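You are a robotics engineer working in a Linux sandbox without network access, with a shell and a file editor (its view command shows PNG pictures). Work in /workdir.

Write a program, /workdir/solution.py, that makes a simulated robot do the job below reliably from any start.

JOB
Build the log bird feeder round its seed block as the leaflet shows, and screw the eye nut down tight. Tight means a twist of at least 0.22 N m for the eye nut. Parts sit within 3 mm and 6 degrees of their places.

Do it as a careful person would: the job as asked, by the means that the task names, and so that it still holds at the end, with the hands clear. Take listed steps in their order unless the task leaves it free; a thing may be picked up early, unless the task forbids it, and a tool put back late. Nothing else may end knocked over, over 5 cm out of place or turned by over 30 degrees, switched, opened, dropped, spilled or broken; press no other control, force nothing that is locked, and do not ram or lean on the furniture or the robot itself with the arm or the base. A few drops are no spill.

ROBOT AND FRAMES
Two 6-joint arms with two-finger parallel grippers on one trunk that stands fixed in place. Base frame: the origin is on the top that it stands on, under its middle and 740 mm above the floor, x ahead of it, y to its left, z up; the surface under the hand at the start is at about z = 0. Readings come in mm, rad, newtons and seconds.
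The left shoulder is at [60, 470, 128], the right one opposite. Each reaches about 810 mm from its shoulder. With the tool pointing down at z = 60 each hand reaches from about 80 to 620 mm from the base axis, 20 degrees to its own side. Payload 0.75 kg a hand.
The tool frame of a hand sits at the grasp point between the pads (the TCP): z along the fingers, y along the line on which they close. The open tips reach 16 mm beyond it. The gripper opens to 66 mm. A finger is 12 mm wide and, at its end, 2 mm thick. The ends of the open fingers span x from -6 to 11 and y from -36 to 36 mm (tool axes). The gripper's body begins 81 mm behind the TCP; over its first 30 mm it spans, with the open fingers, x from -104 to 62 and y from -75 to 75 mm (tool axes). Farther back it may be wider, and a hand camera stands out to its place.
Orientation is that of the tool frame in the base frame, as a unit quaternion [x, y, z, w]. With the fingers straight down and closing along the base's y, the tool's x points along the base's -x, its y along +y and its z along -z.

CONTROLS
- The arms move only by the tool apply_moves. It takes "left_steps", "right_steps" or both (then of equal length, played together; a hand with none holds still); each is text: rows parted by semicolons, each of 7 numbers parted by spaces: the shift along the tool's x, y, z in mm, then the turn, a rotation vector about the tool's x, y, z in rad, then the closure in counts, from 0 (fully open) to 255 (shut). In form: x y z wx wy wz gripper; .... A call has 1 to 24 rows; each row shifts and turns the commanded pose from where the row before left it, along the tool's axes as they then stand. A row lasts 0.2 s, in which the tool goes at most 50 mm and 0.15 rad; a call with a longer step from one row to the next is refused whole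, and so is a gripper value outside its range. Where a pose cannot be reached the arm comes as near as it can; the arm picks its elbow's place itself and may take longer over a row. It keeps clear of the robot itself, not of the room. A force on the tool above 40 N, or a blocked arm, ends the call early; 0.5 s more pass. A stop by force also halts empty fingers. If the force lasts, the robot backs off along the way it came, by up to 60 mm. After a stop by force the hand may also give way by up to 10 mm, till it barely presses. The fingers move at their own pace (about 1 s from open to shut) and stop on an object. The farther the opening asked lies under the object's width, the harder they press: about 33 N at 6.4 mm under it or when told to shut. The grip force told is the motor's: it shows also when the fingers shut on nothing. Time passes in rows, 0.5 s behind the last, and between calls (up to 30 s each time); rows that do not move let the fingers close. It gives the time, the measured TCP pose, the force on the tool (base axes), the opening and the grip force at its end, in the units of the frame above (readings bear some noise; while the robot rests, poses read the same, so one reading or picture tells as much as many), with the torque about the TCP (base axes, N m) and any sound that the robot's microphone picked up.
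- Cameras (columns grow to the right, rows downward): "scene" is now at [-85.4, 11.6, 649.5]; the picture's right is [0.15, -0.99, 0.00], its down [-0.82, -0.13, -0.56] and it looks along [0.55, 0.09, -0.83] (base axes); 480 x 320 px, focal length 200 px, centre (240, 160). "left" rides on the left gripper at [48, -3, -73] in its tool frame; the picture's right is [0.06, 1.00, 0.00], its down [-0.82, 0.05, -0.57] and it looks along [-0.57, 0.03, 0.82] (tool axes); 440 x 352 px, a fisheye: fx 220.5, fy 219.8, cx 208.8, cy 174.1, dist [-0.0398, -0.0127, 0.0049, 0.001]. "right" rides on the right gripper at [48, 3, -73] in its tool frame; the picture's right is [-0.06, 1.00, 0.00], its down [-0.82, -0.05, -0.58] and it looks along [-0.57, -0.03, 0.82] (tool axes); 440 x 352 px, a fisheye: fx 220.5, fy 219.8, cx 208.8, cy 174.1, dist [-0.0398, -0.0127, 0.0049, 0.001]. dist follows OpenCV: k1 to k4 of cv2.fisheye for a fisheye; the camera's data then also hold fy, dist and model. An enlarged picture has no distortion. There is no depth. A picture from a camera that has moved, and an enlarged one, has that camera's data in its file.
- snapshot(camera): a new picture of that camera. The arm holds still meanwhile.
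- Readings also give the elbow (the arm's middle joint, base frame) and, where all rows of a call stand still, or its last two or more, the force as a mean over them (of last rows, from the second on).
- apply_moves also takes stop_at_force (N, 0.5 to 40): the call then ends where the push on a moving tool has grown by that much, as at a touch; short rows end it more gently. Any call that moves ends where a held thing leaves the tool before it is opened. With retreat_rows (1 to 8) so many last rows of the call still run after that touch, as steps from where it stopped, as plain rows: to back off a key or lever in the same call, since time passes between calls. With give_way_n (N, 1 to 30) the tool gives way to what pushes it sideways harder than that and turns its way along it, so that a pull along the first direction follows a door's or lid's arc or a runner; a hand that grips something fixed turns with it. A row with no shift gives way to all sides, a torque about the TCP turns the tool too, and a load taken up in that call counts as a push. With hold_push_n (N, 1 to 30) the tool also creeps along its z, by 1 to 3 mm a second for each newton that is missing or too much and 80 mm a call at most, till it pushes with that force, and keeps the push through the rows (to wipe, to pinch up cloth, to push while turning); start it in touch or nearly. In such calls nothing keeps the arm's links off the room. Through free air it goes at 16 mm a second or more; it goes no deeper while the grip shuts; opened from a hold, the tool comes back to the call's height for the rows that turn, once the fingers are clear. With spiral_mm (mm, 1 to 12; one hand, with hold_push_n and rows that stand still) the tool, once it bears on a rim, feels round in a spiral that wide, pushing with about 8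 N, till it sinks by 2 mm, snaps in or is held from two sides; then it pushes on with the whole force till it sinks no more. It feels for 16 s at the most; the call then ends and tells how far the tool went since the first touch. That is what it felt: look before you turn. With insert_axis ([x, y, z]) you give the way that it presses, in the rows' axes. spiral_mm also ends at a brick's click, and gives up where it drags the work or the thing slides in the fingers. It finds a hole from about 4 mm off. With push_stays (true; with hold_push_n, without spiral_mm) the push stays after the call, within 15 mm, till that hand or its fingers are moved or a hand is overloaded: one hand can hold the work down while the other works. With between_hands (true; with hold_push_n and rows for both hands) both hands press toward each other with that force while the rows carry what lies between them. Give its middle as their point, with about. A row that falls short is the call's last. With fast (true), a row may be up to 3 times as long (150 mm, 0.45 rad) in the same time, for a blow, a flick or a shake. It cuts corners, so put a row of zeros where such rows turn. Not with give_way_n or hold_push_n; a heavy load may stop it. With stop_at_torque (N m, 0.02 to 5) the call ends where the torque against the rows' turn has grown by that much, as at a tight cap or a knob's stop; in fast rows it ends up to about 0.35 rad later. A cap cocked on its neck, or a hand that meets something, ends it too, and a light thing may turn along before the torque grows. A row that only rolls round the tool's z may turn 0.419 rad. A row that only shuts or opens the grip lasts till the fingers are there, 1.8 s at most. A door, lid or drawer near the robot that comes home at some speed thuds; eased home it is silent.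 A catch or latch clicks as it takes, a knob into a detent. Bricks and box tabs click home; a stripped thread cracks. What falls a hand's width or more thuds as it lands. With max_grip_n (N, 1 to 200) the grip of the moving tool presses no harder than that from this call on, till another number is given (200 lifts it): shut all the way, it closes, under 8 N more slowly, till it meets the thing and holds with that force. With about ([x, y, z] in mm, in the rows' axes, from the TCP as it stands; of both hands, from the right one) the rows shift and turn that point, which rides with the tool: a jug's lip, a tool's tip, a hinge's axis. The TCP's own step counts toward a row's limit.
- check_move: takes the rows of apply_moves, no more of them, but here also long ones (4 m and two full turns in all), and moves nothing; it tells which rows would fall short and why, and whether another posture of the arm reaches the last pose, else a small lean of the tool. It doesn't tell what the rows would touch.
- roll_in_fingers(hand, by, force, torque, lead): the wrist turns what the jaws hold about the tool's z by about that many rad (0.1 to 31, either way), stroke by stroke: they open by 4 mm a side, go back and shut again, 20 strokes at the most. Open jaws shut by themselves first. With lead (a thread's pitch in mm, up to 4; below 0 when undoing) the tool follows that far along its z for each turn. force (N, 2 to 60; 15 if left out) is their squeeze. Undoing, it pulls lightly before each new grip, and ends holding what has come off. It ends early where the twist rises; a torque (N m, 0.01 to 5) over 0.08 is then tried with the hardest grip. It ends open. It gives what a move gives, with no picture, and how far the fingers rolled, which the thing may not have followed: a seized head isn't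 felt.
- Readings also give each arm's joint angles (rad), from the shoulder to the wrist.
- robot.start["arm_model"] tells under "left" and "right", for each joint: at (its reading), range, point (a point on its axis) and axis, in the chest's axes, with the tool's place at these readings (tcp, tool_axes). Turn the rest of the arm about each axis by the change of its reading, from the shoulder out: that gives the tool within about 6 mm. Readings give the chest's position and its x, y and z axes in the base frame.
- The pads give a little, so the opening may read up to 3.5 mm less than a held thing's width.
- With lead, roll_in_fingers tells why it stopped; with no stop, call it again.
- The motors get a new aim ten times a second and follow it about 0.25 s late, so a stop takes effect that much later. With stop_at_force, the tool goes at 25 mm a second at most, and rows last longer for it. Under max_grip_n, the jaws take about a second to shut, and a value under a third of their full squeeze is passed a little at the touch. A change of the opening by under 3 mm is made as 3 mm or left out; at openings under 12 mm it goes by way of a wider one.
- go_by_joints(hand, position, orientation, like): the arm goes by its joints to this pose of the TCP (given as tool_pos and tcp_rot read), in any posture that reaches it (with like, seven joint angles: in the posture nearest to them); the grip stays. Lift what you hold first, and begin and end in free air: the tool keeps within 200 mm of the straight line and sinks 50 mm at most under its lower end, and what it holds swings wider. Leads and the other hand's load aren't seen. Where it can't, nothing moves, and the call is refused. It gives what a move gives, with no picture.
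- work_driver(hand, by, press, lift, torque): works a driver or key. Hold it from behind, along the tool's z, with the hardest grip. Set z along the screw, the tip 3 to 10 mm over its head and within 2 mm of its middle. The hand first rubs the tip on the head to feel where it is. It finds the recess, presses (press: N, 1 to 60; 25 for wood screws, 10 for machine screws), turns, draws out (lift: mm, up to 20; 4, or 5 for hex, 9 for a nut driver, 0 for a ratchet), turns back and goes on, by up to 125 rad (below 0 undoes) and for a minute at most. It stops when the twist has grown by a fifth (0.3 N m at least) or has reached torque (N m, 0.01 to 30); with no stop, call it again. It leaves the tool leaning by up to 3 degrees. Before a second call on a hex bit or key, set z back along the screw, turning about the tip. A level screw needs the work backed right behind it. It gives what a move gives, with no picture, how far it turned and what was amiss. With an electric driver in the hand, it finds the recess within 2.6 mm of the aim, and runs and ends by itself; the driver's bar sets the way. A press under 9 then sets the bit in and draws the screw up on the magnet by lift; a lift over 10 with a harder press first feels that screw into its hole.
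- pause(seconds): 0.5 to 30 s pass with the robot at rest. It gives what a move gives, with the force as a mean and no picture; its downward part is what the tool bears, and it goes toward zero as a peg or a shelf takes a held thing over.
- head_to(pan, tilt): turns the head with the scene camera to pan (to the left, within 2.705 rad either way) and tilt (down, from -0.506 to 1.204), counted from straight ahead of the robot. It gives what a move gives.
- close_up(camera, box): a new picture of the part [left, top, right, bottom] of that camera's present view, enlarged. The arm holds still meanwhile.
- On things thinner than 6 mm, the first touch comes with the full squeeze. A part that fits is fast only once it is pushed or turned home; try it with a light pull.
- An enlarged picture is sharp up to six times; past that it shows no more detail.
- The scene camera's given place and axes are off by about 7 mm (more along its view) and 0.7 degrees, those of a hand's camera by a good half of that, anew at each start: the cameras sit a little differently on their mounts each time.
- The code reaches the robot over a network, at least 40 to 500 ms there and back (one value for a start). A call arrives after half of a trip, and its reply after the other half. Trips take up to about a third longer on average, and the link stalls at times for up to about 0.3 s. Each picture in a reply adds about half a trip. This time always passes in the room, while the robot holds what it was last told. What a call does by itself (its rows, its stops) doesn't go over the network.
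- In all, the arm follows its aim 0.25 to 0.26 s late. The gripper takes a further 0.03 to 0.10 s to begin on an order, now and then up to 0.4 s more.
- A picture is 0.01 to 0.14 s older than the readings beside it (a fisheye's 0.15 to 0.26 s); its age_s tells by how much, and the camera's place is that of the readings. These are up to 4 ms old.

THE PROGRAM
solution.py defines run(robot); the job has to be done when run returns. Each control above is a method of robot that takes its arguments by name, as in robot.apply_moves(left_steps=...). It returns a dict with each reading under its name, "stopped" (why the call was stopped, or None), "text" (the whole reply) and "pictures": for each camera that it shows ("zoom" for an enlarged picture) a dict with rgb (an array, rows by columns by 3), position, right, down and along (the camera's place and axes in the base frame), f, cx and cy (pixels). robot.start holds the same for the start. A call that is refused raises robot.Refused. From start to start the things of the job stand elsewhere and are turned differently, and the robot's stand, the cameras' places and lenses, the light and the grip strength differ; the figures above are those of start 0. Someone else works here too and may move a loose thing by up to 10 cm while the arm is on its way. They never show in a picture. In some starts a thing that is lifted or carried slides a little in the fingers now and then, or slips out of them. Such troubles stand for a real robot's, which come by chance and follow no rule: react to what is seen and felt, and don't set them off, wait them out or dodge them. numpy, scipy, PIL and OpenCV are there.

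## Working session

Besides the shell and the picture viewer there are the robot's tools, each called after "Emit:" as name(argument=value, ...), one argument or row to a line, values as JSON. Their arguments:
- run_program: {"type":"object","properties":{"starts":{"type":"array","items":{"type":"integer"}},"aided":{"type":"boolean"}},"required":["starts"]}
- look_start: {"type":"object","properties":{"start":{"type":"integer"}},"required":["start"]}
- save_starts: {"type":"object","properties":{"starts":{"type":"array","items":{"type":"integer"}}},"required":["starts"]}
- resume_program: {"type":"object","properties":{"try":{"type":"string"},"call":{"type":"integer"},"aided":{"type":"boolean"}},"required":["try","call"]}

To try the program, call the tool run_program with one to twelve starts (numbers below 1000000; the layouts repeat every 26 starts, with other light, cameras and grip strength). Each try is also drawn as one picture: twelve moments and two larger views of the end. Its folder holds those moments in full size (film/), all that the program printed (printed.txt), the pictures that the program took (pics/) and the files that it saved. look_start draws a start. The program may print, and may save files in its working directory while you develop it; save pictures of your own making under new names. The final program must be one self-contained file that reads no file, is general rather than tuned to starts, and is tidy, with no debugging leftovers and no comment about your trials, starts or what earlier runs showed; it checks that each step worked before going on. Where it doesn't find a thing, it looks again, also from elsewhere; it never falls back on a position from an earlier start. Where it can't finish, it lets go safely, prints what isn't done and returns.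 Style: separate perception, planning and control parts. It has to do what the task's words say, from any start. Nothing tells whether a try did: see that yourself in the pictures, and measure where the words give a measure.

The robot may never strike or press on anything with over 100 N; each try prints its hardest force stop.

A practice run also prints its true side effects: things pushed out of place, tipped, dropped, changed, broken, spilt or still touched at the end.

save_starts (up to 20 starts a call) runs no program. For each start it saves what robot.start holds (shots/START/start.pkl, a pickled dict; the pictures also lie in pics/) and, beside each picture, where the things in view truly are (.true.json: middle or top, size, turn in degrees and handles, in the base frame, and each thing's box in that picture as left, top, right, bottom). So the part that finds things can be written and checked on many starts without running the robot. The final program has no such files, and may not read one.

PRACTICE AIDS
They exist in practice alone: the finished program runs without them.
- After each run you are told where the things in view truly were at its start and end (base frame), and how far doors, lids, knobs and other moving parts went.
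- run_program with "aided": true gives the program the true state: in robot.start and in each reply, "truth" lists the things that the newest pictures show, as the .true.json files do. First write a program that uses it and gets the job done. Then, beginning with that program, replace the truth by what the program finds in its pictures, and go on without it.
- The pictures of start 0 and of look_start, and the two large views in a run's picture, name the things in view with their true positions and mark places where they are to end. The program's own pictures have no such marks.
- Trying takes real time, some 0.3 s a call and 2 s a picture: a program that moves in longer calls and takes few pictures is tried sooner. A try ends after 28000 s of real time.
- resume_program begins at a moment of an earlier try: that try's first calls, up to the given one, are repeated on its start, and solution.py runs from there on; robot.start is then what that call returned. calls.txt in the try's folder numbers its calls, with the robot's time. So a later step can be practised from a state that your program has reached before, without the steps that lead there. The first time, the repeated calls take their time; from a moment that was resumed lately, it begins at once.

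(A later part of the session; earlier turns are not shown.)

```bash
cd /workdir && cat src/g_planning.py
```

```text
# ======================================================================================
# Planning: free space, grasps and paths
# ======================================================================================

class Space:
    """The distance to the nearest obstacle, on a grid over the table."""

    CELL, FAR = 4.0, 68.0
    LOW, SIZE = np.array([40.0, -820.0, -8.0]), np.array([196, 411, 113])

    def __init__(self, bodies):
        heights = self.LOW[2] + self.CELL * np.arange(self.SIZE[2])
        self.grid = np.empty(self.SIZE, np.float32)
        self.grid[:] = np.minimum(heights, self.FAR)
        for body in bodies:
            if body.stamp is None or max(apart(body.pose, body.stamp[0])) > 0.3:
                body.stamp = body.pose, [self._patch(solid, body.pose) for solid in body.shape.solids]
            for cells, distances in body.stamp[1]:
                np.minimum(self.grid[cells], distances, out=self.grid[cells])

    def _patch(self, solid, where):
        corners = (carry(where, solid.corners) - self.LOW) / self.CELL
        first = np.clip(corners.min(axis=0) - self.FAR / self.CELL, 0, self.SIZE).astype(int)
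        last = np.clip(corners.max(axis=0) + self.FAR / self.CELL + 2, 0, self.SIZE).astype(int)
        cells = tuple(slice(a, b) for a, b in zip(first, last))
        x, y, z = (np.float32(low + self.CELL * index) for low, index in zip(self.LOW, np.ogrid[cells]))
        distances = np.full(last - first, -np.inf, np.float32)
        for a, b, c, d in np.float32(solid.planes @ inverse(where)):
            np.maximum(distances, (a * x + b * y) + (c * z + d), out=distances)
        return cells, distances

    def distance(self, points):
        index = ((points - self.LOW) / self.CELL).reshape(-1, 3)
        return map_coordinates(self.grid, index.T, order=1, mode='nearest').reshape(points.shape[:-1])


class Outline:
    """The gripper as dots, each with the margin that it has to keep."""

    def __init__(self):
        pieces = [(TIPS[side], 5.0, side) for side in TIPS] + [(ROOTS[side], 12.0, side) for side in ROOTS]
        rows = [(*dot, side, 0.3 * (spacing - 5))
                for shape, spacing, side in [*pieces, (PALM, 18.0, 0)] for dot in shape.dots(spacing)]
        rows = np.array(rows)
        self.closed, self.side = rows[:, :3], rows[:, 3]
        self.margins = rows[:, 4] + 0.04 * np.maximum(-self.closed[:, 2], 0)

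    def dots(self, openings):
        return self.closed + np.multiply.outer(np.multiply.outer(openings, self.side / 2), Y)


GRIPPER = Outline()
CAMERA_AXIS = unit((-0.57, 0.0, 0.82))


def gripper_bodies(hand, opening):
    """The fingertips, the fingers' roots and the palm of a hand."""
    fingers = [Body(shift(y=side * opening / 2), shapes[side], hand) for shapes in (TIPS, ROOTS) for side in (-1, 1)]
    return [*fingers, Body(np.eye(4), PALM, hand)]


def limb_bodies(link, posture):
    joints = (link.shoulder, *link.frames(posture)[:2])
    return [Body(pose(a, axes_from(b - a, np.cross(b - a, Z) + 1e-3)), LIMB) for a, b in zip(joints, joints[1:])]


def clearance(link, postures, openings, space, load=None):
    """How far the arm, and the dots of what it holds, keep from obstacles in each posture."""
    tools, (upper_arm, forearm) = link.tool(postures), link.limbs(postures)
    gaps = [space.distance(carry(tools, GRIPPER.dots(openings))) - GRIPPER.margins,
            2 * (space.distance(upper_arm) - 44), 2 * (space.distance(forearm) - 45)]
    if load is not None:
        gaps.append(space.distance(carry(tools, load)))
    return np.hstack(gaps).min(axis=1)


def limits(link):
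    """The range of each joint that moves keep to; the wrist stays bent, clear of its dead point."""
    low, high = link.low + 0.06, link.high - 0.06
    low[4], high[4] = 0.2, 1.85
    return low, high


def strain(link, tools):
    """The postures for these tool poses, and a cost for nearness to their limits (inf: beyond)."""
    postures, stretch = link.postures(tools)
    low, high = limits(link)
    room = np.minimum(postures - low, high - postures).min(axis=-1)
    cost = np.maximum(stretch - 565, 0) ** 2 / 500 + np.maximum(0.25 - room, 0) ** 2 * 40
    return postures, np.where((stretch < 600) & (room > 0), cost, np.inf)


def jumps(postures):
    """Whether a joint leaps between postures for poses that are near each other, as it does at the end of its range."""
    return np.abs(np.diff(postures, axis=0)).max(axis=(0, -1), initial=0) > 1.2


def crowding(gap):
    """A cost for passing so near to something."""
    return np.where(gap > 1, np.maximum(7 - np.minimum(gap, 7), 0) ** 2 / 8, np.inf)


def blindness(tools):
    """A cost for a hand camera that looks past the table."""
    return np.maximum(np.arccos(np.clip(-tools[..., 2, :3] @ CAMERA_AXIS, -1, 1)) / DEG - 50, 0) ** 2 / 900


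def stance_costs(link, stations, openings, space):
    """The cost of having the tool at all of several stations (stations x choices x 4 x 4)."""
    postures, cost = strain(link, stations)
    cost = cost.max(axis=0)
    cost[jumps(postures)] = np.inf
    openings = np.broadcast_to(openings, cost.shape)
    gap = np.full(len(cost), np.inf)
    for at_station in postures:
        live = np.flatnonzero(np.isfinite(cost) & (gap > 1))
        for chunk in np.array_split(live, len(live) // 500 + 1):
            gap[chunk] = np.minimum(gap[chunk], clearance(link, at_station[chunk], openings[chunk], space))
    return cost + crowding(gap)


class Path:
    """Finds postures between which straight moves of the joints keep a safe distance from things."""

    WEIGHTS = np.array([3, 3, 2, 0.7, 1, 0.3])
    SAFE = 20.0

    def __init__(self, link, start, goal, opening, space, load=None):
        self.link, self.ends, self.setting = link, np.array([start, goal]), (opening, space, load)
        self.end_gaps, self.end_places = clearance(link, self.ends, *self.setting), link.tool(self.ends)[:, :3, 3]
        low, high = limits(link)
        self.low, self.high = np.minimum(low, self.ends.min(axis=0)), np.maximum(high, self.ends.max(axis=0))
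        self.longest = max(603, *link.postures(link.tool(self.ends))[1] + 0.1)

    def advance(self, a, b):
        """The last safe posture on the way from a to b. Near its ends the path may be as close as they are."""
        postures = np.linspace(a, b, int(np.abs((b - a) * self.WEIGHTS).max() / 0.05) + 2)
        away = np.linalg.norm(self.link.tool(postures)[:, None, :3, 3] - self.end_places, axis=2)
        least = (self.end_gaps - 1 + 0.2 * np.maximum(away - 25, 0)).min(axis=1)
        safe = clearance(self.link, postures, *self.setting) >= np.minimum(least, self.SAFE)
        safe &= np.all((postures >= self.low - 1e-6) & (postures <= self.high + 1e-6), axis=1)
        safe &= self.link.postures(self.link.tool(postures))[1] < self.longest
        return b if safe.all() else postures[max(np.argmin(safe) - 2, 0)]

    def free(self, *corners):
        return all(self.advance(a, b) is b for a, b in zip(corners, corners[1:]))

    def find(self):
        start, goal = self.ends
        retreats = ((0, 0), (30, 0), (70, 0), (130, 0), (30, 40), (110, 50))
        stops = [[self.link.postures(shift(z=up) @ self.link.tool(end) @ shift(z=-back))[0] for up, back in retreats]
                 for end in self.ends]
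        stops = [[stop for stop in near_end if self.free(end, stop)] for end, near_end in zip(self.ends, stops)]
        ways = [[start, a, b, goal] for a, b in itertools.product(*stops)]
        for way in sorted(ways, key=lambda way: np.linalg.norm(np.diff(way, axis=0) * self.WEIGHTS, axis=1).sum()):
            if self.free(*way):
                return way
        way = self._explore()
        return way and self._shorten(way)

    def _explore(self):
        """Grow a tree of ways from each end toward random postures, till the two meet."""
        random = np.random.default_rng(0)
        trees = [[[end]] for end in self.ends]
        span = np.array([0.25, 0.5, 0.5, 0.7, 0.6, 0.7])

        def grow(tree, target):
            way = min(tree, key=lambda way: np.linalg.norm((way[-1] - target) * self.WEIGHTS))
            tree.append([*way, self.advance(way[-1], target)])
            return tree[-1]

        for k in range(1500):
            middle = self.ends[0] + random.uniform(-0.1, 1.1) * (self.ends[1] - self.ends[0])
            one = grow(trees[k % 2], np.clip(middle + span * random.normal(size=6) * 0.6, self.low, self.high))
            other = grow(trees[1 - k % 2], one[-1])
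            if other[-1] is one[-1]:
                return (one + other[::-1])[::1 - 2 * (k % 2)]
        return None

    def _shorten(self, way):
        for _ in range(2):
            way = [a + share * (b - a) for a, b in zip(way, way[1:]) for share in (0, 0.33, 0.67)] + [way[-1]]
            way, kept = way[::-1], [0]
            while kept[-1] < len(way) - 1:
                farther = (k for k in range(len(way) - 1, kept[-1] + 1, -1) if self.free(way[kept[-1]], way[k]))
                kept.append(next(farther, kept[-1] + 1))
            way = [way[k] for k in kept]
        return way


# ======================================================================================
# Planning: how each part gets to its seat
# ======================================================================================

BACK_OFF = 40.0  # mm from which a hand comes in to a part
FIRST_TURN = 45  # degrees by which the nut has to be turned before it is let go
Grip = collections.namedtuple('Grip', 'cost arm part tool width')


def cheapest(grips):
    return min((grip for grip in grips if np.isfinite(grip.cost)), key=lambda grip: grip.cost, default=None)


def entry_height(kind, seat):
    """How high over its seat a part with a hole is when that meets the tip of the rod."""
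    return ROD_TOP - seat[2, 3] - kind.mouth


def best_turns(link, places, motions, tools, openings, space, further=()):
    """For each grasp, the least cost of moving a part so in one of these places, and that place.

    The further motions are not needed, but it is better if the arm can make them too.
    """
    at = (places[:, None] @ tools).reshape(-1, 4, 4)
    stations = [motion @ at for motion in motions]
    stations = np.array([*stations, stations[-1] @ shift(z=-BACK_OFF)])
    cost = stance_costs(link, stations, np.tile(np.minimum(openings, FULL_OPENING), len(places)), space) + blindness(at)
    cost = (cost + sum(np.minimum(strain(link, motion @ at)[1], 0.7) for motion in further)).reshape(len(places), -1)
    return cost.min(axis=0), places[cost.argmin(axis=0)]


def among_best(costs, count):
    """Indices of so many of the finite costs: the least ones, with some variety."""
    order = np.argsort(costs + np.random.default_rng(0).uniform(0, 3, len(costs)))[:count]
    return order[np.isfinite(costs[order])]


class Planner:
    """Chooses the part, the arms and the grips for one seat. A grip's tool pose is in the part's frame.

    With each retry the grasps' costs are shaken more, so that other ways get their turn.
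    """

    HAND_OVER = 4.0

    def __init__(self, arms, obstacles, kind, seat, retry=0):
        self.arms, self.obstacles, self.space, self.kind, self.seat = arms, obstacles, Space(obstacles), kind, seat
        self.random = np.random.default_rng(retry)
        self.costs = kind.costs + self.random.uniform(0, min(retry, 4), len(kind.costs))
        self.seatings = {arm: self.seating(arm, kind.tools, kind.widths) for arm in arms}
        self.hardness = min((cost + kind.costs).min() for cost, _ in self.seatings.values())

    def seating(self, arm, tools, widths):
        """For each grasp, the cost of seating the part with it, and the part's pose there."""
        kind, seat = self.kind, self.seat
        rise = 25.0 if kind.mouth is None else entry_height(kind, seat) + 15
        motions = [shift(z=height) for height in np.linspace(rise, kind.drop, int(rise / 45) + 2)]
        turns = [seat @ turn(Z, -FIRST_TURN * share) @ inverse(seat) for share in (0.5, 1, 1.4, 1.8) if kind is NUT]
        places, openings = seat @ kind.seated, np.add(widths, 7)
        return best_turns(arm.link, places, motions + turns[:2], tools, openings, self.space, turns[2:])

    def held_seating(self, arm):
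        """The cost of seating what an arm holds, and the part's pose there."""
        costs, places = self.seating(arm, inverse(arm.held.local)[None], [arm.width])
        return costs[0], places[0]

    def _takings(self, arm, part, grasps):
        kind = self.kind
        cost, places = best_turns(arm.link, part.pose @ kind.alike, [shift(z=25), np.eye(4)],
                                  kind.tools[grasps], kind.widths[grasps] + 12, self.space)
        return cost + self.costs[grasps], inverse(part.pose) @ places

    def _grip(self, cost, arm, part, turned, index):
        return Grip(cost, arm, part, turned @ self.kind.tools[index], self.kind.widths[index])

    def taking(self, parts):
        """The grip on one of these parts that leads to the seat most easily, or None."""
        options = []
        for arm in self.arms:
            later = self.seatings[arm][0]
            grasps = among_best(later + self.costs, 250)
            for part in parts if len(grasps) else ():
                cost, turns = self._takings(arm, part, grasps)
                k = np.argmin(cost + later[grasps])
                options.append(self._grip(cost[k] + later[grasps[k]], arm, part, turns[k], grasps[k]))
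        for arm in self.arms:
            if min((grip.cost for grip in options), default=np.inf) > self.HAND_OVER + self.hardness + 1.5:
                options += self._taking_to_hand_over(arm, parts)
        return cheapest(options)

    def lifting(self, parts):
        """The easiest grip on one of these parts, wherever it may lead; or None."""
        options, grasps = [], among_best(self.costs, 600)
        for arm, part in itertools.product(self.arms, parts):
            cost, turns = self._takings(arm, part, grasps)
            k = np.argmin(cost)
            options.append(self._grip(cost[k], arm, part, turns[k], grasps[k]))
        return cheapest(options)

    def _taking_to_hand_over(self, giver, parts):
        kind, grasps = self.kind, among_best(self.costs, 300)
        takings = [(part, *self._takings(giver, part, grasps)) for part in parts]
        part, cost, turns = min(takings, key=lambda taking: taking[1].min())
        few = among_best(cost, 100)
        meeting = len(few) and self.meeting(giver, kind.tools[grasps[few]], kind.widths[grasps[few]], cost[few])
        if not meeting:
            return []
        k = few[meeting[0]]
        return [self._grip(meeting[2].cost, giver, part, turns[k], grasps[k])]

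    def meeting(self, giver, tools, widths, costs):
        """How one of the giver's grips is best handed on: its index, the part's pose and the taker's grip."""
        kind, taker = self.kind, self.arms[giver is self.arms[0]]
        later = np.tile(self.seatings[taker][0] + self.costs, len(kind.alike))
        few = among_best(later, 320)
        if not len(few):
            return None
        others = (kind.alike[:, None] @ kind.tools).reshape(-1, 4, 4)[few]
        other_widths, places = kind.widths[few % len(kind.tools)], self._meeting_places()
        mine, theirs = self._holding_costs(giver, places, tools), self._holding_costs(taker, places, others)
        total = np.array([(column[:, None] + theirs).min(axis=0) for column in mine.T])
        total += costs[:, None] + later[few] + self._hand_gaps(tools, widths.max() + 8, others, other_widths + 10)
        for i, j in zip(*np.unravel_index(np.argsort(total, axis=None)[:600:12], total.shape)):
            for place in places[np.argsort(mine[:, i] + theirs[:, j])[:8]] if np.isfinite(total[i, j]) else ():
                if self._can_meet((giver, place @ tools[i], widths[i] + 8),
                                  (taker, place @ others[j], other_widths[j] + 10)):
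                    return i, place, Grip(total[i, j] + self.HAND_OVER, taker, None, others[j], other_widths[j])
        return None

    def _meeting_places(self):
        """Random poses for the part in free air between the arms."""
        places = np.tile(np.eye(4), (6000, 1, 1))
        places[:, :3, :3] = Rotation.from_quat(self.random.normal(size=(len(places), 4))).as_matrix()
        places[:, :3, 3] = self.random.uniform((330, -170, 130), (500, 170, 380), (len(places), 3))
        return places[self.space.distance(carry(places, self.kind.dots[::3])).min(axis=1) > 45][:2000]

    def _holding_costs(self, arm, places, tools):
        """The cost of each grasp (columns) in each place (rows); low places are better than high ones."""
        at = places[:, None] @ tools
        palm = self.space.distance(carry(at, [(0, 0, -150)]))[..., 0]
        return strain(arm.link, at)[1] + np.where(palm > 50, places[:, None, 2, 3] / 500, np.inf) + blindness(at) / 5

    @staticmethod
    def _hand_gaps(tools, opening, others, other_openings):
        """For each pair of grasps, a cost for the nearness of the two grippers."""
        bench = shift(440, 0, 330)
        space = Space(gripper_bodies(Body(bench), opening))
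        dots = carry(others, GRIPPER.dots(other_openings)[:, ::3])
        gaps = (space.distance(carry(bench @ inverse(tool), dots)) - GRIPPER.margins[::3] for tool in tools)
        return np.array([crowding(gap.min(axis=1) / 1.5 - 2) for gap in gaps])

    def _can_meet(self, *hands):
        """Whether each of two hands can come to its pose, and leave it, while the other is at its own."""
        for (arm, tool, opening), (other, *there) in itertools.permutations(hands):
            space = Space(self.obstacles + other.bodies_at(*there))
            stations = np.array([[tool @ shift(z=-back)] for back in (0, 20, BACK_OFF)])
            if stance_costs(arm.link, stations, opening, space)[0] > 8:
                return False
        return True


def tool_at(position, lean=0.0, toward=0.0):
    """A tool pose that points down, leaning by so many degrees toward a heading."""
    return shift(*position) @ turn(Z, toward) @ turn(Y, 180 - lean)


def near(kind):
    """The distance from which a hand's camera sees such a part well."""
    return 110.0 + 0.4 * kind.size


def plan_view(arms, place, distance, space, blockers, random, slant=30.0, across=(0, 0, 0)):
    """An arm, and a pose of its hand from which the camera sees a place past the fingers; or None.

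    The line of sight is to be about so many degrees off the vertical, and perhaps across a direction.
    """
    turns = np.array([tool_at((0, 0, 0), lean, toward) @ turn(Z, flip)
                      for lean in range(0, 76, 15) for toward in range(0, 360, 20) for flip in (0, 180)])
    options = []
    for arm, farther in itertools.product(arms, (1.0, 1.3, 1.7)):
        camera, tools = arm.camera.local, turns.copy()
        gaze = unit(camera[:3, 2] - 0.3 * camera[:3, 1]) * distance * farther
        tools[:, :3, 3] = place - turns[:, :3, :3] @ (camera[:3, 3] + gaze)
        back = turns[:, :3, :3] @ -gaze
        postures, cost = strain(arm.link, tools)
        cost += ((np.arccos(unit(back)[:, 2]) / DEG - slant) / 20) ** 2
        cost += 6 * (farther - 1) + random.uniform(0, 1, len(cost))
        cost += 8 * (first_hit(blockers, place, back)[0] < 1) + 4 * (unit(back) @ across) ** 2
        cost += crowding(clearance(arm.link, postures, FULL_OPENING, space) / 3.5 - 6)
        options.append((cost.min(), arm, tools[np.argmin(cost)]))
    cost, arm, tool = min(options, key=lambda option: option[0])
    return (arm, tool) if np.isfinite(cost) else None


def search_places(world, kind):
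    """Places from which to search the whole table, those first that are near where such a part was."""
    start = world.last_seen.get(kind, (world.loose(kind) or world.of(PARTS_TRAY) or [world.floor])[0].position)
    places = [np.array([x, y, 20.0]) for x in (400, 600) for y in range(-500, 501, 200)]
    return [np.array([*start[:2], 20.0])] + sorted(places, key=lambda place: np.linalg.norm(place - start))


def elbow_room(part):
    """The room round a part that a hand may need to take it."""
    return Body(pose(part.middle * (1, 1, 0)), Shape([Solid(extrude(circle(130, 12), 2, 0, 25), ANY)], step=100.0))


def hanging_poses(arm):
    """Poses of what an arm holds, with the fingers pointing down and all just clear of the ground."""
    tools = np.array([tool_at((0, 0, 0), lean) @ turn(Z, flip) for lean in (0, 20, 40) for flip in (0, 180)])
    lowest = carry(tools, np.vstack([arm.load(), GRIPPER.dots(arm.width)]))[..., 2].min(axis=1)
    return np.array([shift(z=4 - low) @ tool @ arm.held.local for tool, low in zip(tools, lowest)])


def resting_places(arm, rests, table, obstacles, random):
    """Poses in which an arm can lay what it holds, in one of these ways, on a roomy level top; the easiest first."""
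    kind, space, count = arm.held.kind, Space(obstacles), 4000
    places = random.choice(rests, count)
    places[:, :3] = about(2, random.uniform(0, 2 * np.pi, count)) @ places[:, :3]
    places[:, :2, 3] += random.uniform((340, -560), (660, 560), (count, 2))
    feet = carry(places, block(kind.shape.low - 8, kind.shape.high + 8)) * (1, 1, 0)
    reach = first_hit([table, *obstacles], 1e5 * Z, feet.reshape(-1, 3) - 1e5 * Z)[0].reshape(count, -1)
    ground = np.where(np.isfinite(reach), np.maximum(1 - reach, 0) * 1e5, 1e3)
    places[:, 2, 3] += ground[:, 0]
    places = places[(np.ptp(ground, axis=1) < 1) & (ground[:, 0] < 15)]
    places = places[space.distance(carry(places, kind.dots[::2]) + 16 * Z).min(axis=1) > 14]
    tools = shift(z=kind.drop) @ places @ inverse(arm.held.local)
    stations = np.array([shift(z=25) @ tools, tools, tools @ shift(z=-BACK_OFF)])
    cost = stance_costs(arm.link, stations, min(arm.width + 10, FULL_OPENING), space)
    cost += np.linalg.norm(places[:, :3, 3] - arm.held.position, axis=1) / 150
    return places[among_best(cost, 8)]


def rail_spots(world):
    """Poses on the rails of the tray and of the rack, with x along the rail."""
    on_tray = [shift(TRAY_RAIL_X + side * NOTCH_AT, TRAY_RAIL_Y + along, RAIL_TOP) @ turn(Z, 90)
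               for side in (-1, 1) for along in (-20, 0, 20)]
    on_rack = [shift(along, row + side * NOTCH_AT, RAIL_TOP)
               for row in (-RACK_ROW, RACK_ROW) for side in (-1, 1) for along in (-70, 0, 70)]
    spots = [part.pose @ spot @ half for part in world.of(PARTS_TRAY, RACK)
             for spot in (on_rack if part.kind is RACK else on_tray) for half in spins(2)]
    return np.array(spots)


def plan_perch(arms, collar, spots, space):
    """The pinch that takes the collar to one of these spots, and its pose there; or None."""
    tools, options = collar_pinches(), []
    openings, motions = np.full(len(tools), 38.0), [shift(z=20), np.eye(4)]
    for arm in arms:
        cost, places = best_turns(arm.link, collar.pose @ COLLAR.alike, motions, tools, openings, space)
        for spot in spots:
            total = cost + best_turns(arm.link, spot[None], motions, tools, openings, space)[0]
            total += apart(spot, collar.pose)[0] / 100
            k = np.argmin(total)
            spin = inverse(collar.pose) @ places[k]
            if np.isfinite(total[k]):
                options.append((Grip(total[k], arm, collar, spin @ tools[k], 27.0), spot @ inverse(spin)))
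    return min(options, key=lambda option: option[0].cost, default=None)


def turning_costs(link, arcs, opening, space):
    """The cost of each pose on some arcs (steps x arcs x 4 x 4): the joints should move evenly, the arm stay bent."""
    at = arcs.reshape(-1, 4, 4)
    cost = stance_costs(link, np.array([at, at @ shift(z=-BACK_OFF)]), opening, space).reshape(len(arcs), -1)
    postures, stretch = link.postures(arcs)
    rate = np.abs(np.diff(postures, axis=0, prepend=postures[:1])).max(axis=2)
    cost += blindness(arcs) / 4 + np.maximum(stretch - 578, 0) ** 2 / 70 + np.maximum(rate / 0.15 - 1, 0) ** 2
    return np.where(rate < 0.7, cost, np.inf)


def clockwise(start, axis, angles):
    """A pose turned clockwise by each of these angles, about the z of another pose."""
    return np.array([axis @ turn(Z, -angle) @ inverse(axis) @ start for angle in angles])


def free_turn(link, start, axis, least, most, space):
    """By how many degrees, between two bounds, a hand that holds the nut can turn it from where it is."""
    angles = np.arange(0, most + 1, 3)
    costs = turning_costs(link, clockwise(start, axis, angles)[:, None], 22.0, space)[:, 0]
    return angles[np.logical_and.accumulate((angles <= least) | np.isfinite(costs))][-1]


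def plan_stroke(arms, nut, space):
    """A grip on the faces of the nut's ring, and the degrees by which to turn it clockwise; or None.

    It begins the easiest chain of strokes for the next half turn. The fingers may close a little ahead of the ring.
    """
    tools = np.array([half @ grasp((0, 0, RING_Z), pitch, flip, 12)
                      for half in spins(2) for pitch in range(45, 76, 5) for flip in (0, 180)])
    angles = np.arange(0, 301, 6)
    arcs = np.array([nut.pose @ turn(Z, -angle) for angle in angles])[:, None] @ tools
    costs = np.hstack([turning_costs(arm.link, arcs, 22.0, space) for arm in arms])
    onward = 20.0 * (angles < 180) - angles / 30
    for now in np.flatnonzero(angles < 180)[::-1]:
        strokes = np.full((4, *costs.shape), np.inf)
        for ahead, stroke in enumerate(strokes):
            stroke[now + ahead + 2:] = np.maximum.accumulate(costs[now + ahead:])[2:] + ahead ** 2 + 3
        strokes += onward[:, None]
        onward[now] = min(onward[now], strokes.min())
    first, last, k = np.unravel_index(np.argmin(strokes), strokes.shape)
    grip = Grip(strokes.min(), arms[k // len(tools)], nut, turn(Z, -angles[first]) @ tools[k % len(tools)], 7.0)
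    return cheapest([grip]) and (grip, angles[last] - angles[first])
```

```bash
cd /workdir && cat src/h_control.py
```

```text
# ======================================================================================
# Control: the arms
# ======================================================================================

SHUT = 255


class Trouble(Exception):
    """A step has not worked out."""


class Refusal(Trouble):
    """The robot has refused a call, and has not moved."""


class Slip(Trouble):
    """The held part has left the fingers of an arm."""

    def __init__(self, arm):
        super().__init__(f'a part has slipped from the {arm.side} hand')
        self.arm = arm


class Drift:
    """Where the hand truly is for given joint readings, as learnt from looks.

    The state is an offset for each joint, a shift and a turn of the arm's foot, and a twist
    of the hand that holds only near the posture of the last look. It is lost till it has been
    learnt from an overview, and again when looks fail one after another.
    """

    NEAR = np.diag([1.5] * 3 + [0.006] * 3) ** 2

    def __init__(self, plain):
        self.plain, self.link = plain, copy.copy(plain)
        self.forget()

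    def forget(self):
        self.link.zero, self.link.shoulder, self.link.lean = self.plain.zero, self.plain.shoulder, self.plain.lean
        self.state, self.last, self.misses = np.zeros(18), np.zeros(6), 2
        self.covariance = np.diag([0.03] * 6 + [7.0] * 3 + [0.012] * 3 + [0.0] * 6) ** 2
        self.covariance[12:, 12:] = self.NEAR

    @property
    def lost(self):
        return self.misses > 1

    def _kept(self, joints):
        return np.exp(-np.linalg.norm((joints - self.last) * (2, 2, 2, 1, 1, 0.5)) ** 2)

    def hand(self, joints):
        return nudge(self.link.tool(joints), self._kept(joints) * self.state[12:])

    def posture(self, hand):
        near = self._kept(self.link.postures(hand)[0]) * self.state[12:]
        return self.link.postures(nudge(hand, -near))[0]

    def _foresee(self, joints):
        """The hand's twist for each of the state's numbers, and the state's covariance, in this posture."""
        foot = np.eye(6)
        foot[:3, 3:] = np.cross(np.eye(3), self.link.tool(joints)[:3, 3] - self.link.shoulder).T
        keep = np.concatenate([np.ones(12), np.full(6, min(self._kept(joints), 0.95))])
        covariance = self.covariance * np.outer(keep, keep)
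        covariance[12:, 12:] += (1 - keep[-1] ** 2) * self.NEAR
        return np.hstack([self.link.jacobian(joints), foot, np.eye(6)]), covariance

    def doubt(self, joints):
        """The covariance of the hand's pose."""
        basis, covariance = self._foresee(joints)
        return basis @ covariance @ basis.T

    def learn(self, joints, hand, doubt):
        """Take in a look that has put the hand at this pose, and has left this doubt."""
        basis, covariance = self._foresee(joints)
        before = basis @ covariance @ basis.T
        gain = covariance @ basis.T @ np.linalg.inv(before)
        error = offset(hand, self.hand(joints))
        self.state[12:] *= self._kept(joints)
        self.state += gain @ error
        self.covariance, self.last, self.misses = covariance - gain @ (before - doubt) @ gain.T, joints, 0
        self.link.zero = self.state[:6].copy()
        self.link.shoulder, self.link.lean = self.plain.shoulder + self.state[6:9], rotation(self.state[9:12])
        self.state[12:] = offset(hand, self.link.tool(joints))


class Play:
    """How far each joint's command must lead it: by its sag, and by its friction in the way that it goes."""

    SCATTER = np.array([1.6, 2.2, 2.8, 3.3, 3.0, 3.3]) / 1000
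    LEAST_MOVE = np.array([0.9, 0.9, 1.0, 2.4, 1.8, 3.5]) / 1000

    def __init__(self):
        self.state = np.array([[0, -12, -2, 0, -3, 0], [2.5, 14, 6, 2.5, 2.5, 3]]).T / 1000
        self.covariance = np.array([np.diag([0.012, 0.4 * friction]) ** 2 for friction in self.state[:, 1]])
        self.way = np.zeros(6)

    @property
    def sag(self):
        return self.state[:, 0]

    def loosen(self, change):
        """Allow for a change of the load that the joints bear."""
        self.covariance[:, 0, 0] += (change * np.array([0.15, 1, 1, 0.8, 0.6, 0.4])) ** 2

    def commands(self, start, postures):
        """Commands for these postures. A joint that need not move is left in the middle of its play."""
        self.way, commands = np.zeros(6), []
        for posture in postures:
            moves = np.abs(posture - start) > self.LEAST_MOVE
            self.way, start = np.where(moves, np.sign(posture - start), self.way), np.where(moves, posture, start)
            commands.append(start + self.sag + self.way * self.state[:, 1])
        return np.array(commands)

    def learn(self, start, goal, end):
        """Take in where the joints have come to rest after a move through free air."""
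        self.loosen(0.0007 + 0.012 * min(np.abs(goal - start).max(), 1.0))
        error = goal - end + 0.002 * self.way * (np.abs(end - start) < 0.0005)
        for k in np.flatnonzero((self.way != 0) | (np.abs(error) > 0.005)):
            basis = np.array([1, self.way[k] or -np.sign(error[k])])
            spread = self.covariance[k] @ basis
            gain = spread / (basis @ spread + self.SCATTER[k] ** 2)
            self.state[k] += gain * (error[k] + (self.way[k] - basis[1]) * self.state[k, 1])
            self.covariance[k] += np.diag([0, 0.0002 ** 2]) - np.outer(gain, spread)


class TwistGauge:
    """Tells the twist on a turned nut from the joints' friction, which shows in the same reading.

    The friction is what was read on earlier strokes, with the hand at about the same heading.
    """

    def __init__(self):
        self.headings, self.readings = [], []

    def twist(self, hand, torque):
        now = heading(hand[:3, 2])
        near = [reading for at, reading in zip(self.headings, self.readings) if abs(wrapped(at - now)) < 15]
        self.headings.append(now)
        self.readings.append(torque[2])
        return torque[2] - (np.median(near) if len(near) > 2 else 0.4)


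class Arm:
    """One arm: the bodies that stand for it, and its moves. Poses are true ones, not readings."""

    def __init__(self, rig, side):
        self.rig, self.side = rig, side
        start = rig.robot.start
        self.plain = Linkage(start['arm_model'][side], start['chest position'])
        self.drift = Drift(self.plain)
        self.link = self.drift.link
        self.hand = Body(np.eye(4))
        self.held, self.width, self.closure = None, 0.0, 0
        self.play = Play()
        self.read(start)
        self.aim, self.aim_known, self.weight = self.plain.tool(self.joints), False, 0.0
        reading = pose(start[side + '_tool_pos'], Rotation.from_quat(start[side + '_tcp_rot']).as_matrix())
        self.camera = Camera(inverse(reading) @ given_pose(start['pictures'][side]), self.hand)

    def read(self, reply):
        self.joints = np.array(reply[self.side + '_joint angles'])[Linkage.REAL]
        self.opening, self.torque = reply[self.side + '_opening'], reply.get(self.side + '_torque')
        self.hand.pose = self.drift.hand(self.joints)
        self.bodies = gripper_bodies(self.hand, self.opening) + limb_bodies(self.link, self.joints)
        self.tips, self.roots, self.palm = self.bodies[:2], self.bodies[2:4], self.bodies[4]

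    def load(self):
        """The dots of what the hand holds, in its own frame; or None."""
        return self.held and carry(self.held.local, self.held.kind.dots)

    def bodies_at(self, hand, opening):
        return gripper_bodies(Body(hand), opening) + limb_bodies(self.link, self.drift.posture(hand))

    def _rows(self, aims):
        """Rows that take the commanded pose through these poses, split where a step is too long."""
        rows = []
        for aim in aims:
            distance, angle = apart(aim, self.aim)
            count = int(max(distance / 48, angle / 8.3)) + 1
            start, twist = self.aim, offset(aim, self.aim)
            for k in range(1, count + 1):
                target = nudge(start, twist * k / count)
                step, self.aim = inverse(self.aim) @ target, target
                rows.append(' '.join(f'{value:.5f}' for value in [*step[:3, 3], *rotvec(step)]) + f' {self.closure}')
        return rows

    def send(self, aims, **options):
        """Play the rows for these commanded poses."""
        rows = self._rows(aims)
        for first in range(0, len(rows), 24):
            steps = {self.side + '_steps': ';'.join(rows[first:first + 24])}
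            self._heed(self.rig.call('apply_moves', **steps, **options))

    def lose_aim(self):
        self.aim, self.aim_known, self.weight = self.plain.tool(self.joints + self.play.sag), False, 0.0

    def renew_aim(self, aim=None):
        """In free air, make the commanded pose known again: where the hand is, or at a new aim."""
        aim = self.plain.tool(self.joints + self.play.sag) if aim is None else aim
        like = np.zeros(7)
        like[Linkage.REAL] = self.plain.postures(aim)[0]
        reply = self.rig.call('go_by_joints', hand=self.side, position=aim[:3, 3].tolist(),
                              orientation=Rotation.from_matrix(aim[:3, :3]).as_quat().tolist(), like=like.tolist())
        self.aim, self.aim_known = aim, True
        self._heed(reply)

    def _heed(self, reply):
        """Raise the trouble, if any, that the reply to a move tells of."""
        stopped = reply['stopped'] or ''
        if stopped:
            self.lose_aim()
        if self.held and ('left the tool' in stopped or self.opening < self.width - 5.5):
            raise Slip(self)
        if stopped:
            raise Trouble(f'the {self.side} arm was stopped: {stopped}')

    def _paced(self, postures, pace):
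        """Postures for the rows of a move along these, at up to pace mm a row, gentle at both ends."""
        places = carry(self.plain.tool(postures), [(0, 0, 0), (0, 0, -200), (150, 0, 0)])
        steps = np.maximum(np.linalg.norm(np.diff(places, axis=0), axis=2).max(axis=1),
                           200 * np.abs(np.diff(postures, axis=0)).max(axis=1))
        along = np.concatenate([[0], np.cumsum(steps + 1e-6)])
        count = int(along[-1] / pace + min(along[-1] / 8, 2.5)) + 1
        speeds = np.minimum(np.minimum(np.arange(count), np.arange(count)[::-1]) + 1, 3)
        at = along[-1] * np.cumsum(speeds) / speeds.sum()
        return np.column_stack([np.interp(at, along, column) for column in postures.T])

    def follow(self, postures, pace=30.0, free=True):
        """Move through these postures. In free air, learn from where the joints come to rest."""
        start, goal = self.joints, postures[-1]
        commands = self.play.commands(start, self._paced(np.vstack([start, postures]), pace))
        aims = shift(z=-self.weight) @ self.plain.tool(commands)
        self.send([*aims, aims[-1]])
        if free and np.abs(goal - self.joints).max() > 0.07:
            self.lose_aim()
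            raise Trouble(f'the {self.side} arm has fallen short')
        if free:
            self.play.learn(start, goal, self.joints)

    def trace(self, poses, pace=15.0, free=True):
        """Move the hand through these poses."""
        postures = np.array([self.drift.posture(p) for p in poses])
        if jumps([self.joints, *postures]):
            raise Trouble(f'the {self.side} wrist is at the end of its range')
        if self.link.postures(np.array(poses))[1].max() > 606:
            raise Trouble(f'the {self.side} arm does not reach so far')
        self.follow(postures, pace, free)

    def glide(self, goal, pace=15.0, within=None, free=True):
        """Move the hand straight to a pose, and then correct it till it is within so many mm."""
        self.trace(line(self.hand.pose, goal)[1:], pace, free)
        if within:
            self.settle(goal, within)

    def settle(self, goal, within, marks=((0, 0, 0), (0, 0, -40), (0, 40, 0))):
        """Correct the hand till some points of it are within so many mm across, and twice that in height."""
        for attempt in range(10):
            error = (carry(goal, marks) - carry(self.hand.pose, marks)) * (1, 1, 0.5)
            if np.linalg.norm(error, axis=1).max() < within * (1 + attempt / 10):
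                return
            self.trace([goal])

    def travel(self, goal, space, pace=None):
        """Take the hand to a pose by a free path."""
        if not self.aim_known:
            with contextlib.suppress(Refusal):
                self.renew_aim()
        corners = Path(self.link, self.joints, self.drift.posture(goal), self.opening, space, self.load()).find()
        if corners is None:
            raise Trouble(f'no free path for the {self.side} arm')
        postures = np.vstack([np.linspace(a, b, 20)[1:] for a, b in zip(corners, corners[1:])])
        self.follow(postures, pace or (25.0 if self.held else 35.0))

    def dip(self, depth):
        """Lower the hand by the shoulder alone. The other joints are held by their friction, and so add no scatter."""
        step = np.eye(6)[1] * depth / -self.link.jacobian(self.joints)[2, 1]
        self.follow((self.joints + step)[None], pace=3.0, free=False)

    def swerve(self, place):
        """How far a place that rides on the hand goes sideways for each mm of a dip."""
        twist = self.link.jacobian(self.joints)[:, 1]
        way = twist[:3] + np.cross(twist[3:], place - self.hand.position)
        return way * (1, 1, 0) / -way[2]

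    def bear_down(self, weight):
        """Aim so many mm below the hand's way from now on: each mm presses with about 0.4 N."""
        change, self.weight = weight - self.weight, weight
        if change:
            self.send([shift(z=-change * share) @ self.aim for share in (0.5, 1.0)])

    def spread(self, opening):
        """Set the fingers so far apart."""
        self.closure = int(round(SHUT * (1 - np.clip(opening / FULL_OPENING, 0, 1))))
        self.send([self.aim] * 2)

    def let_go(self, room):
        """Open the fingers so much wider than the held part, and return that part."""
        part, self.held = self.held, None
        self.spread(self.width + room)
        return part

    def squeeze(self, force):
        self.closure = SHUT
        self.send([self.aim] * 3, max_grip_n=force)


class Rig:
    """The robot with its two arms, whose bodies follow every reply."""

    def __init__(self, robot):
        self.robot = robot
        self.arms = [Arm(self, 'left'), Arm(self, 'right')]

    def call(self, control, **arguments):
        try:
            reply = getattr(self.robot, control)(**arguments)
        except self.robot.Refused as refusal:
            raise Refusal(f'{control} was refused: {refusal}') from refusal
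        for arm in self.arms:
            if arm.side + '_joint angles' in reply:
                arm.read(reply)
        return reply

    def other(self, arm):
        return self.arms[arm is self.arms[0]]

    def bodies(self):
        return [body for arm in self.arms for body in arm.bodies]
```

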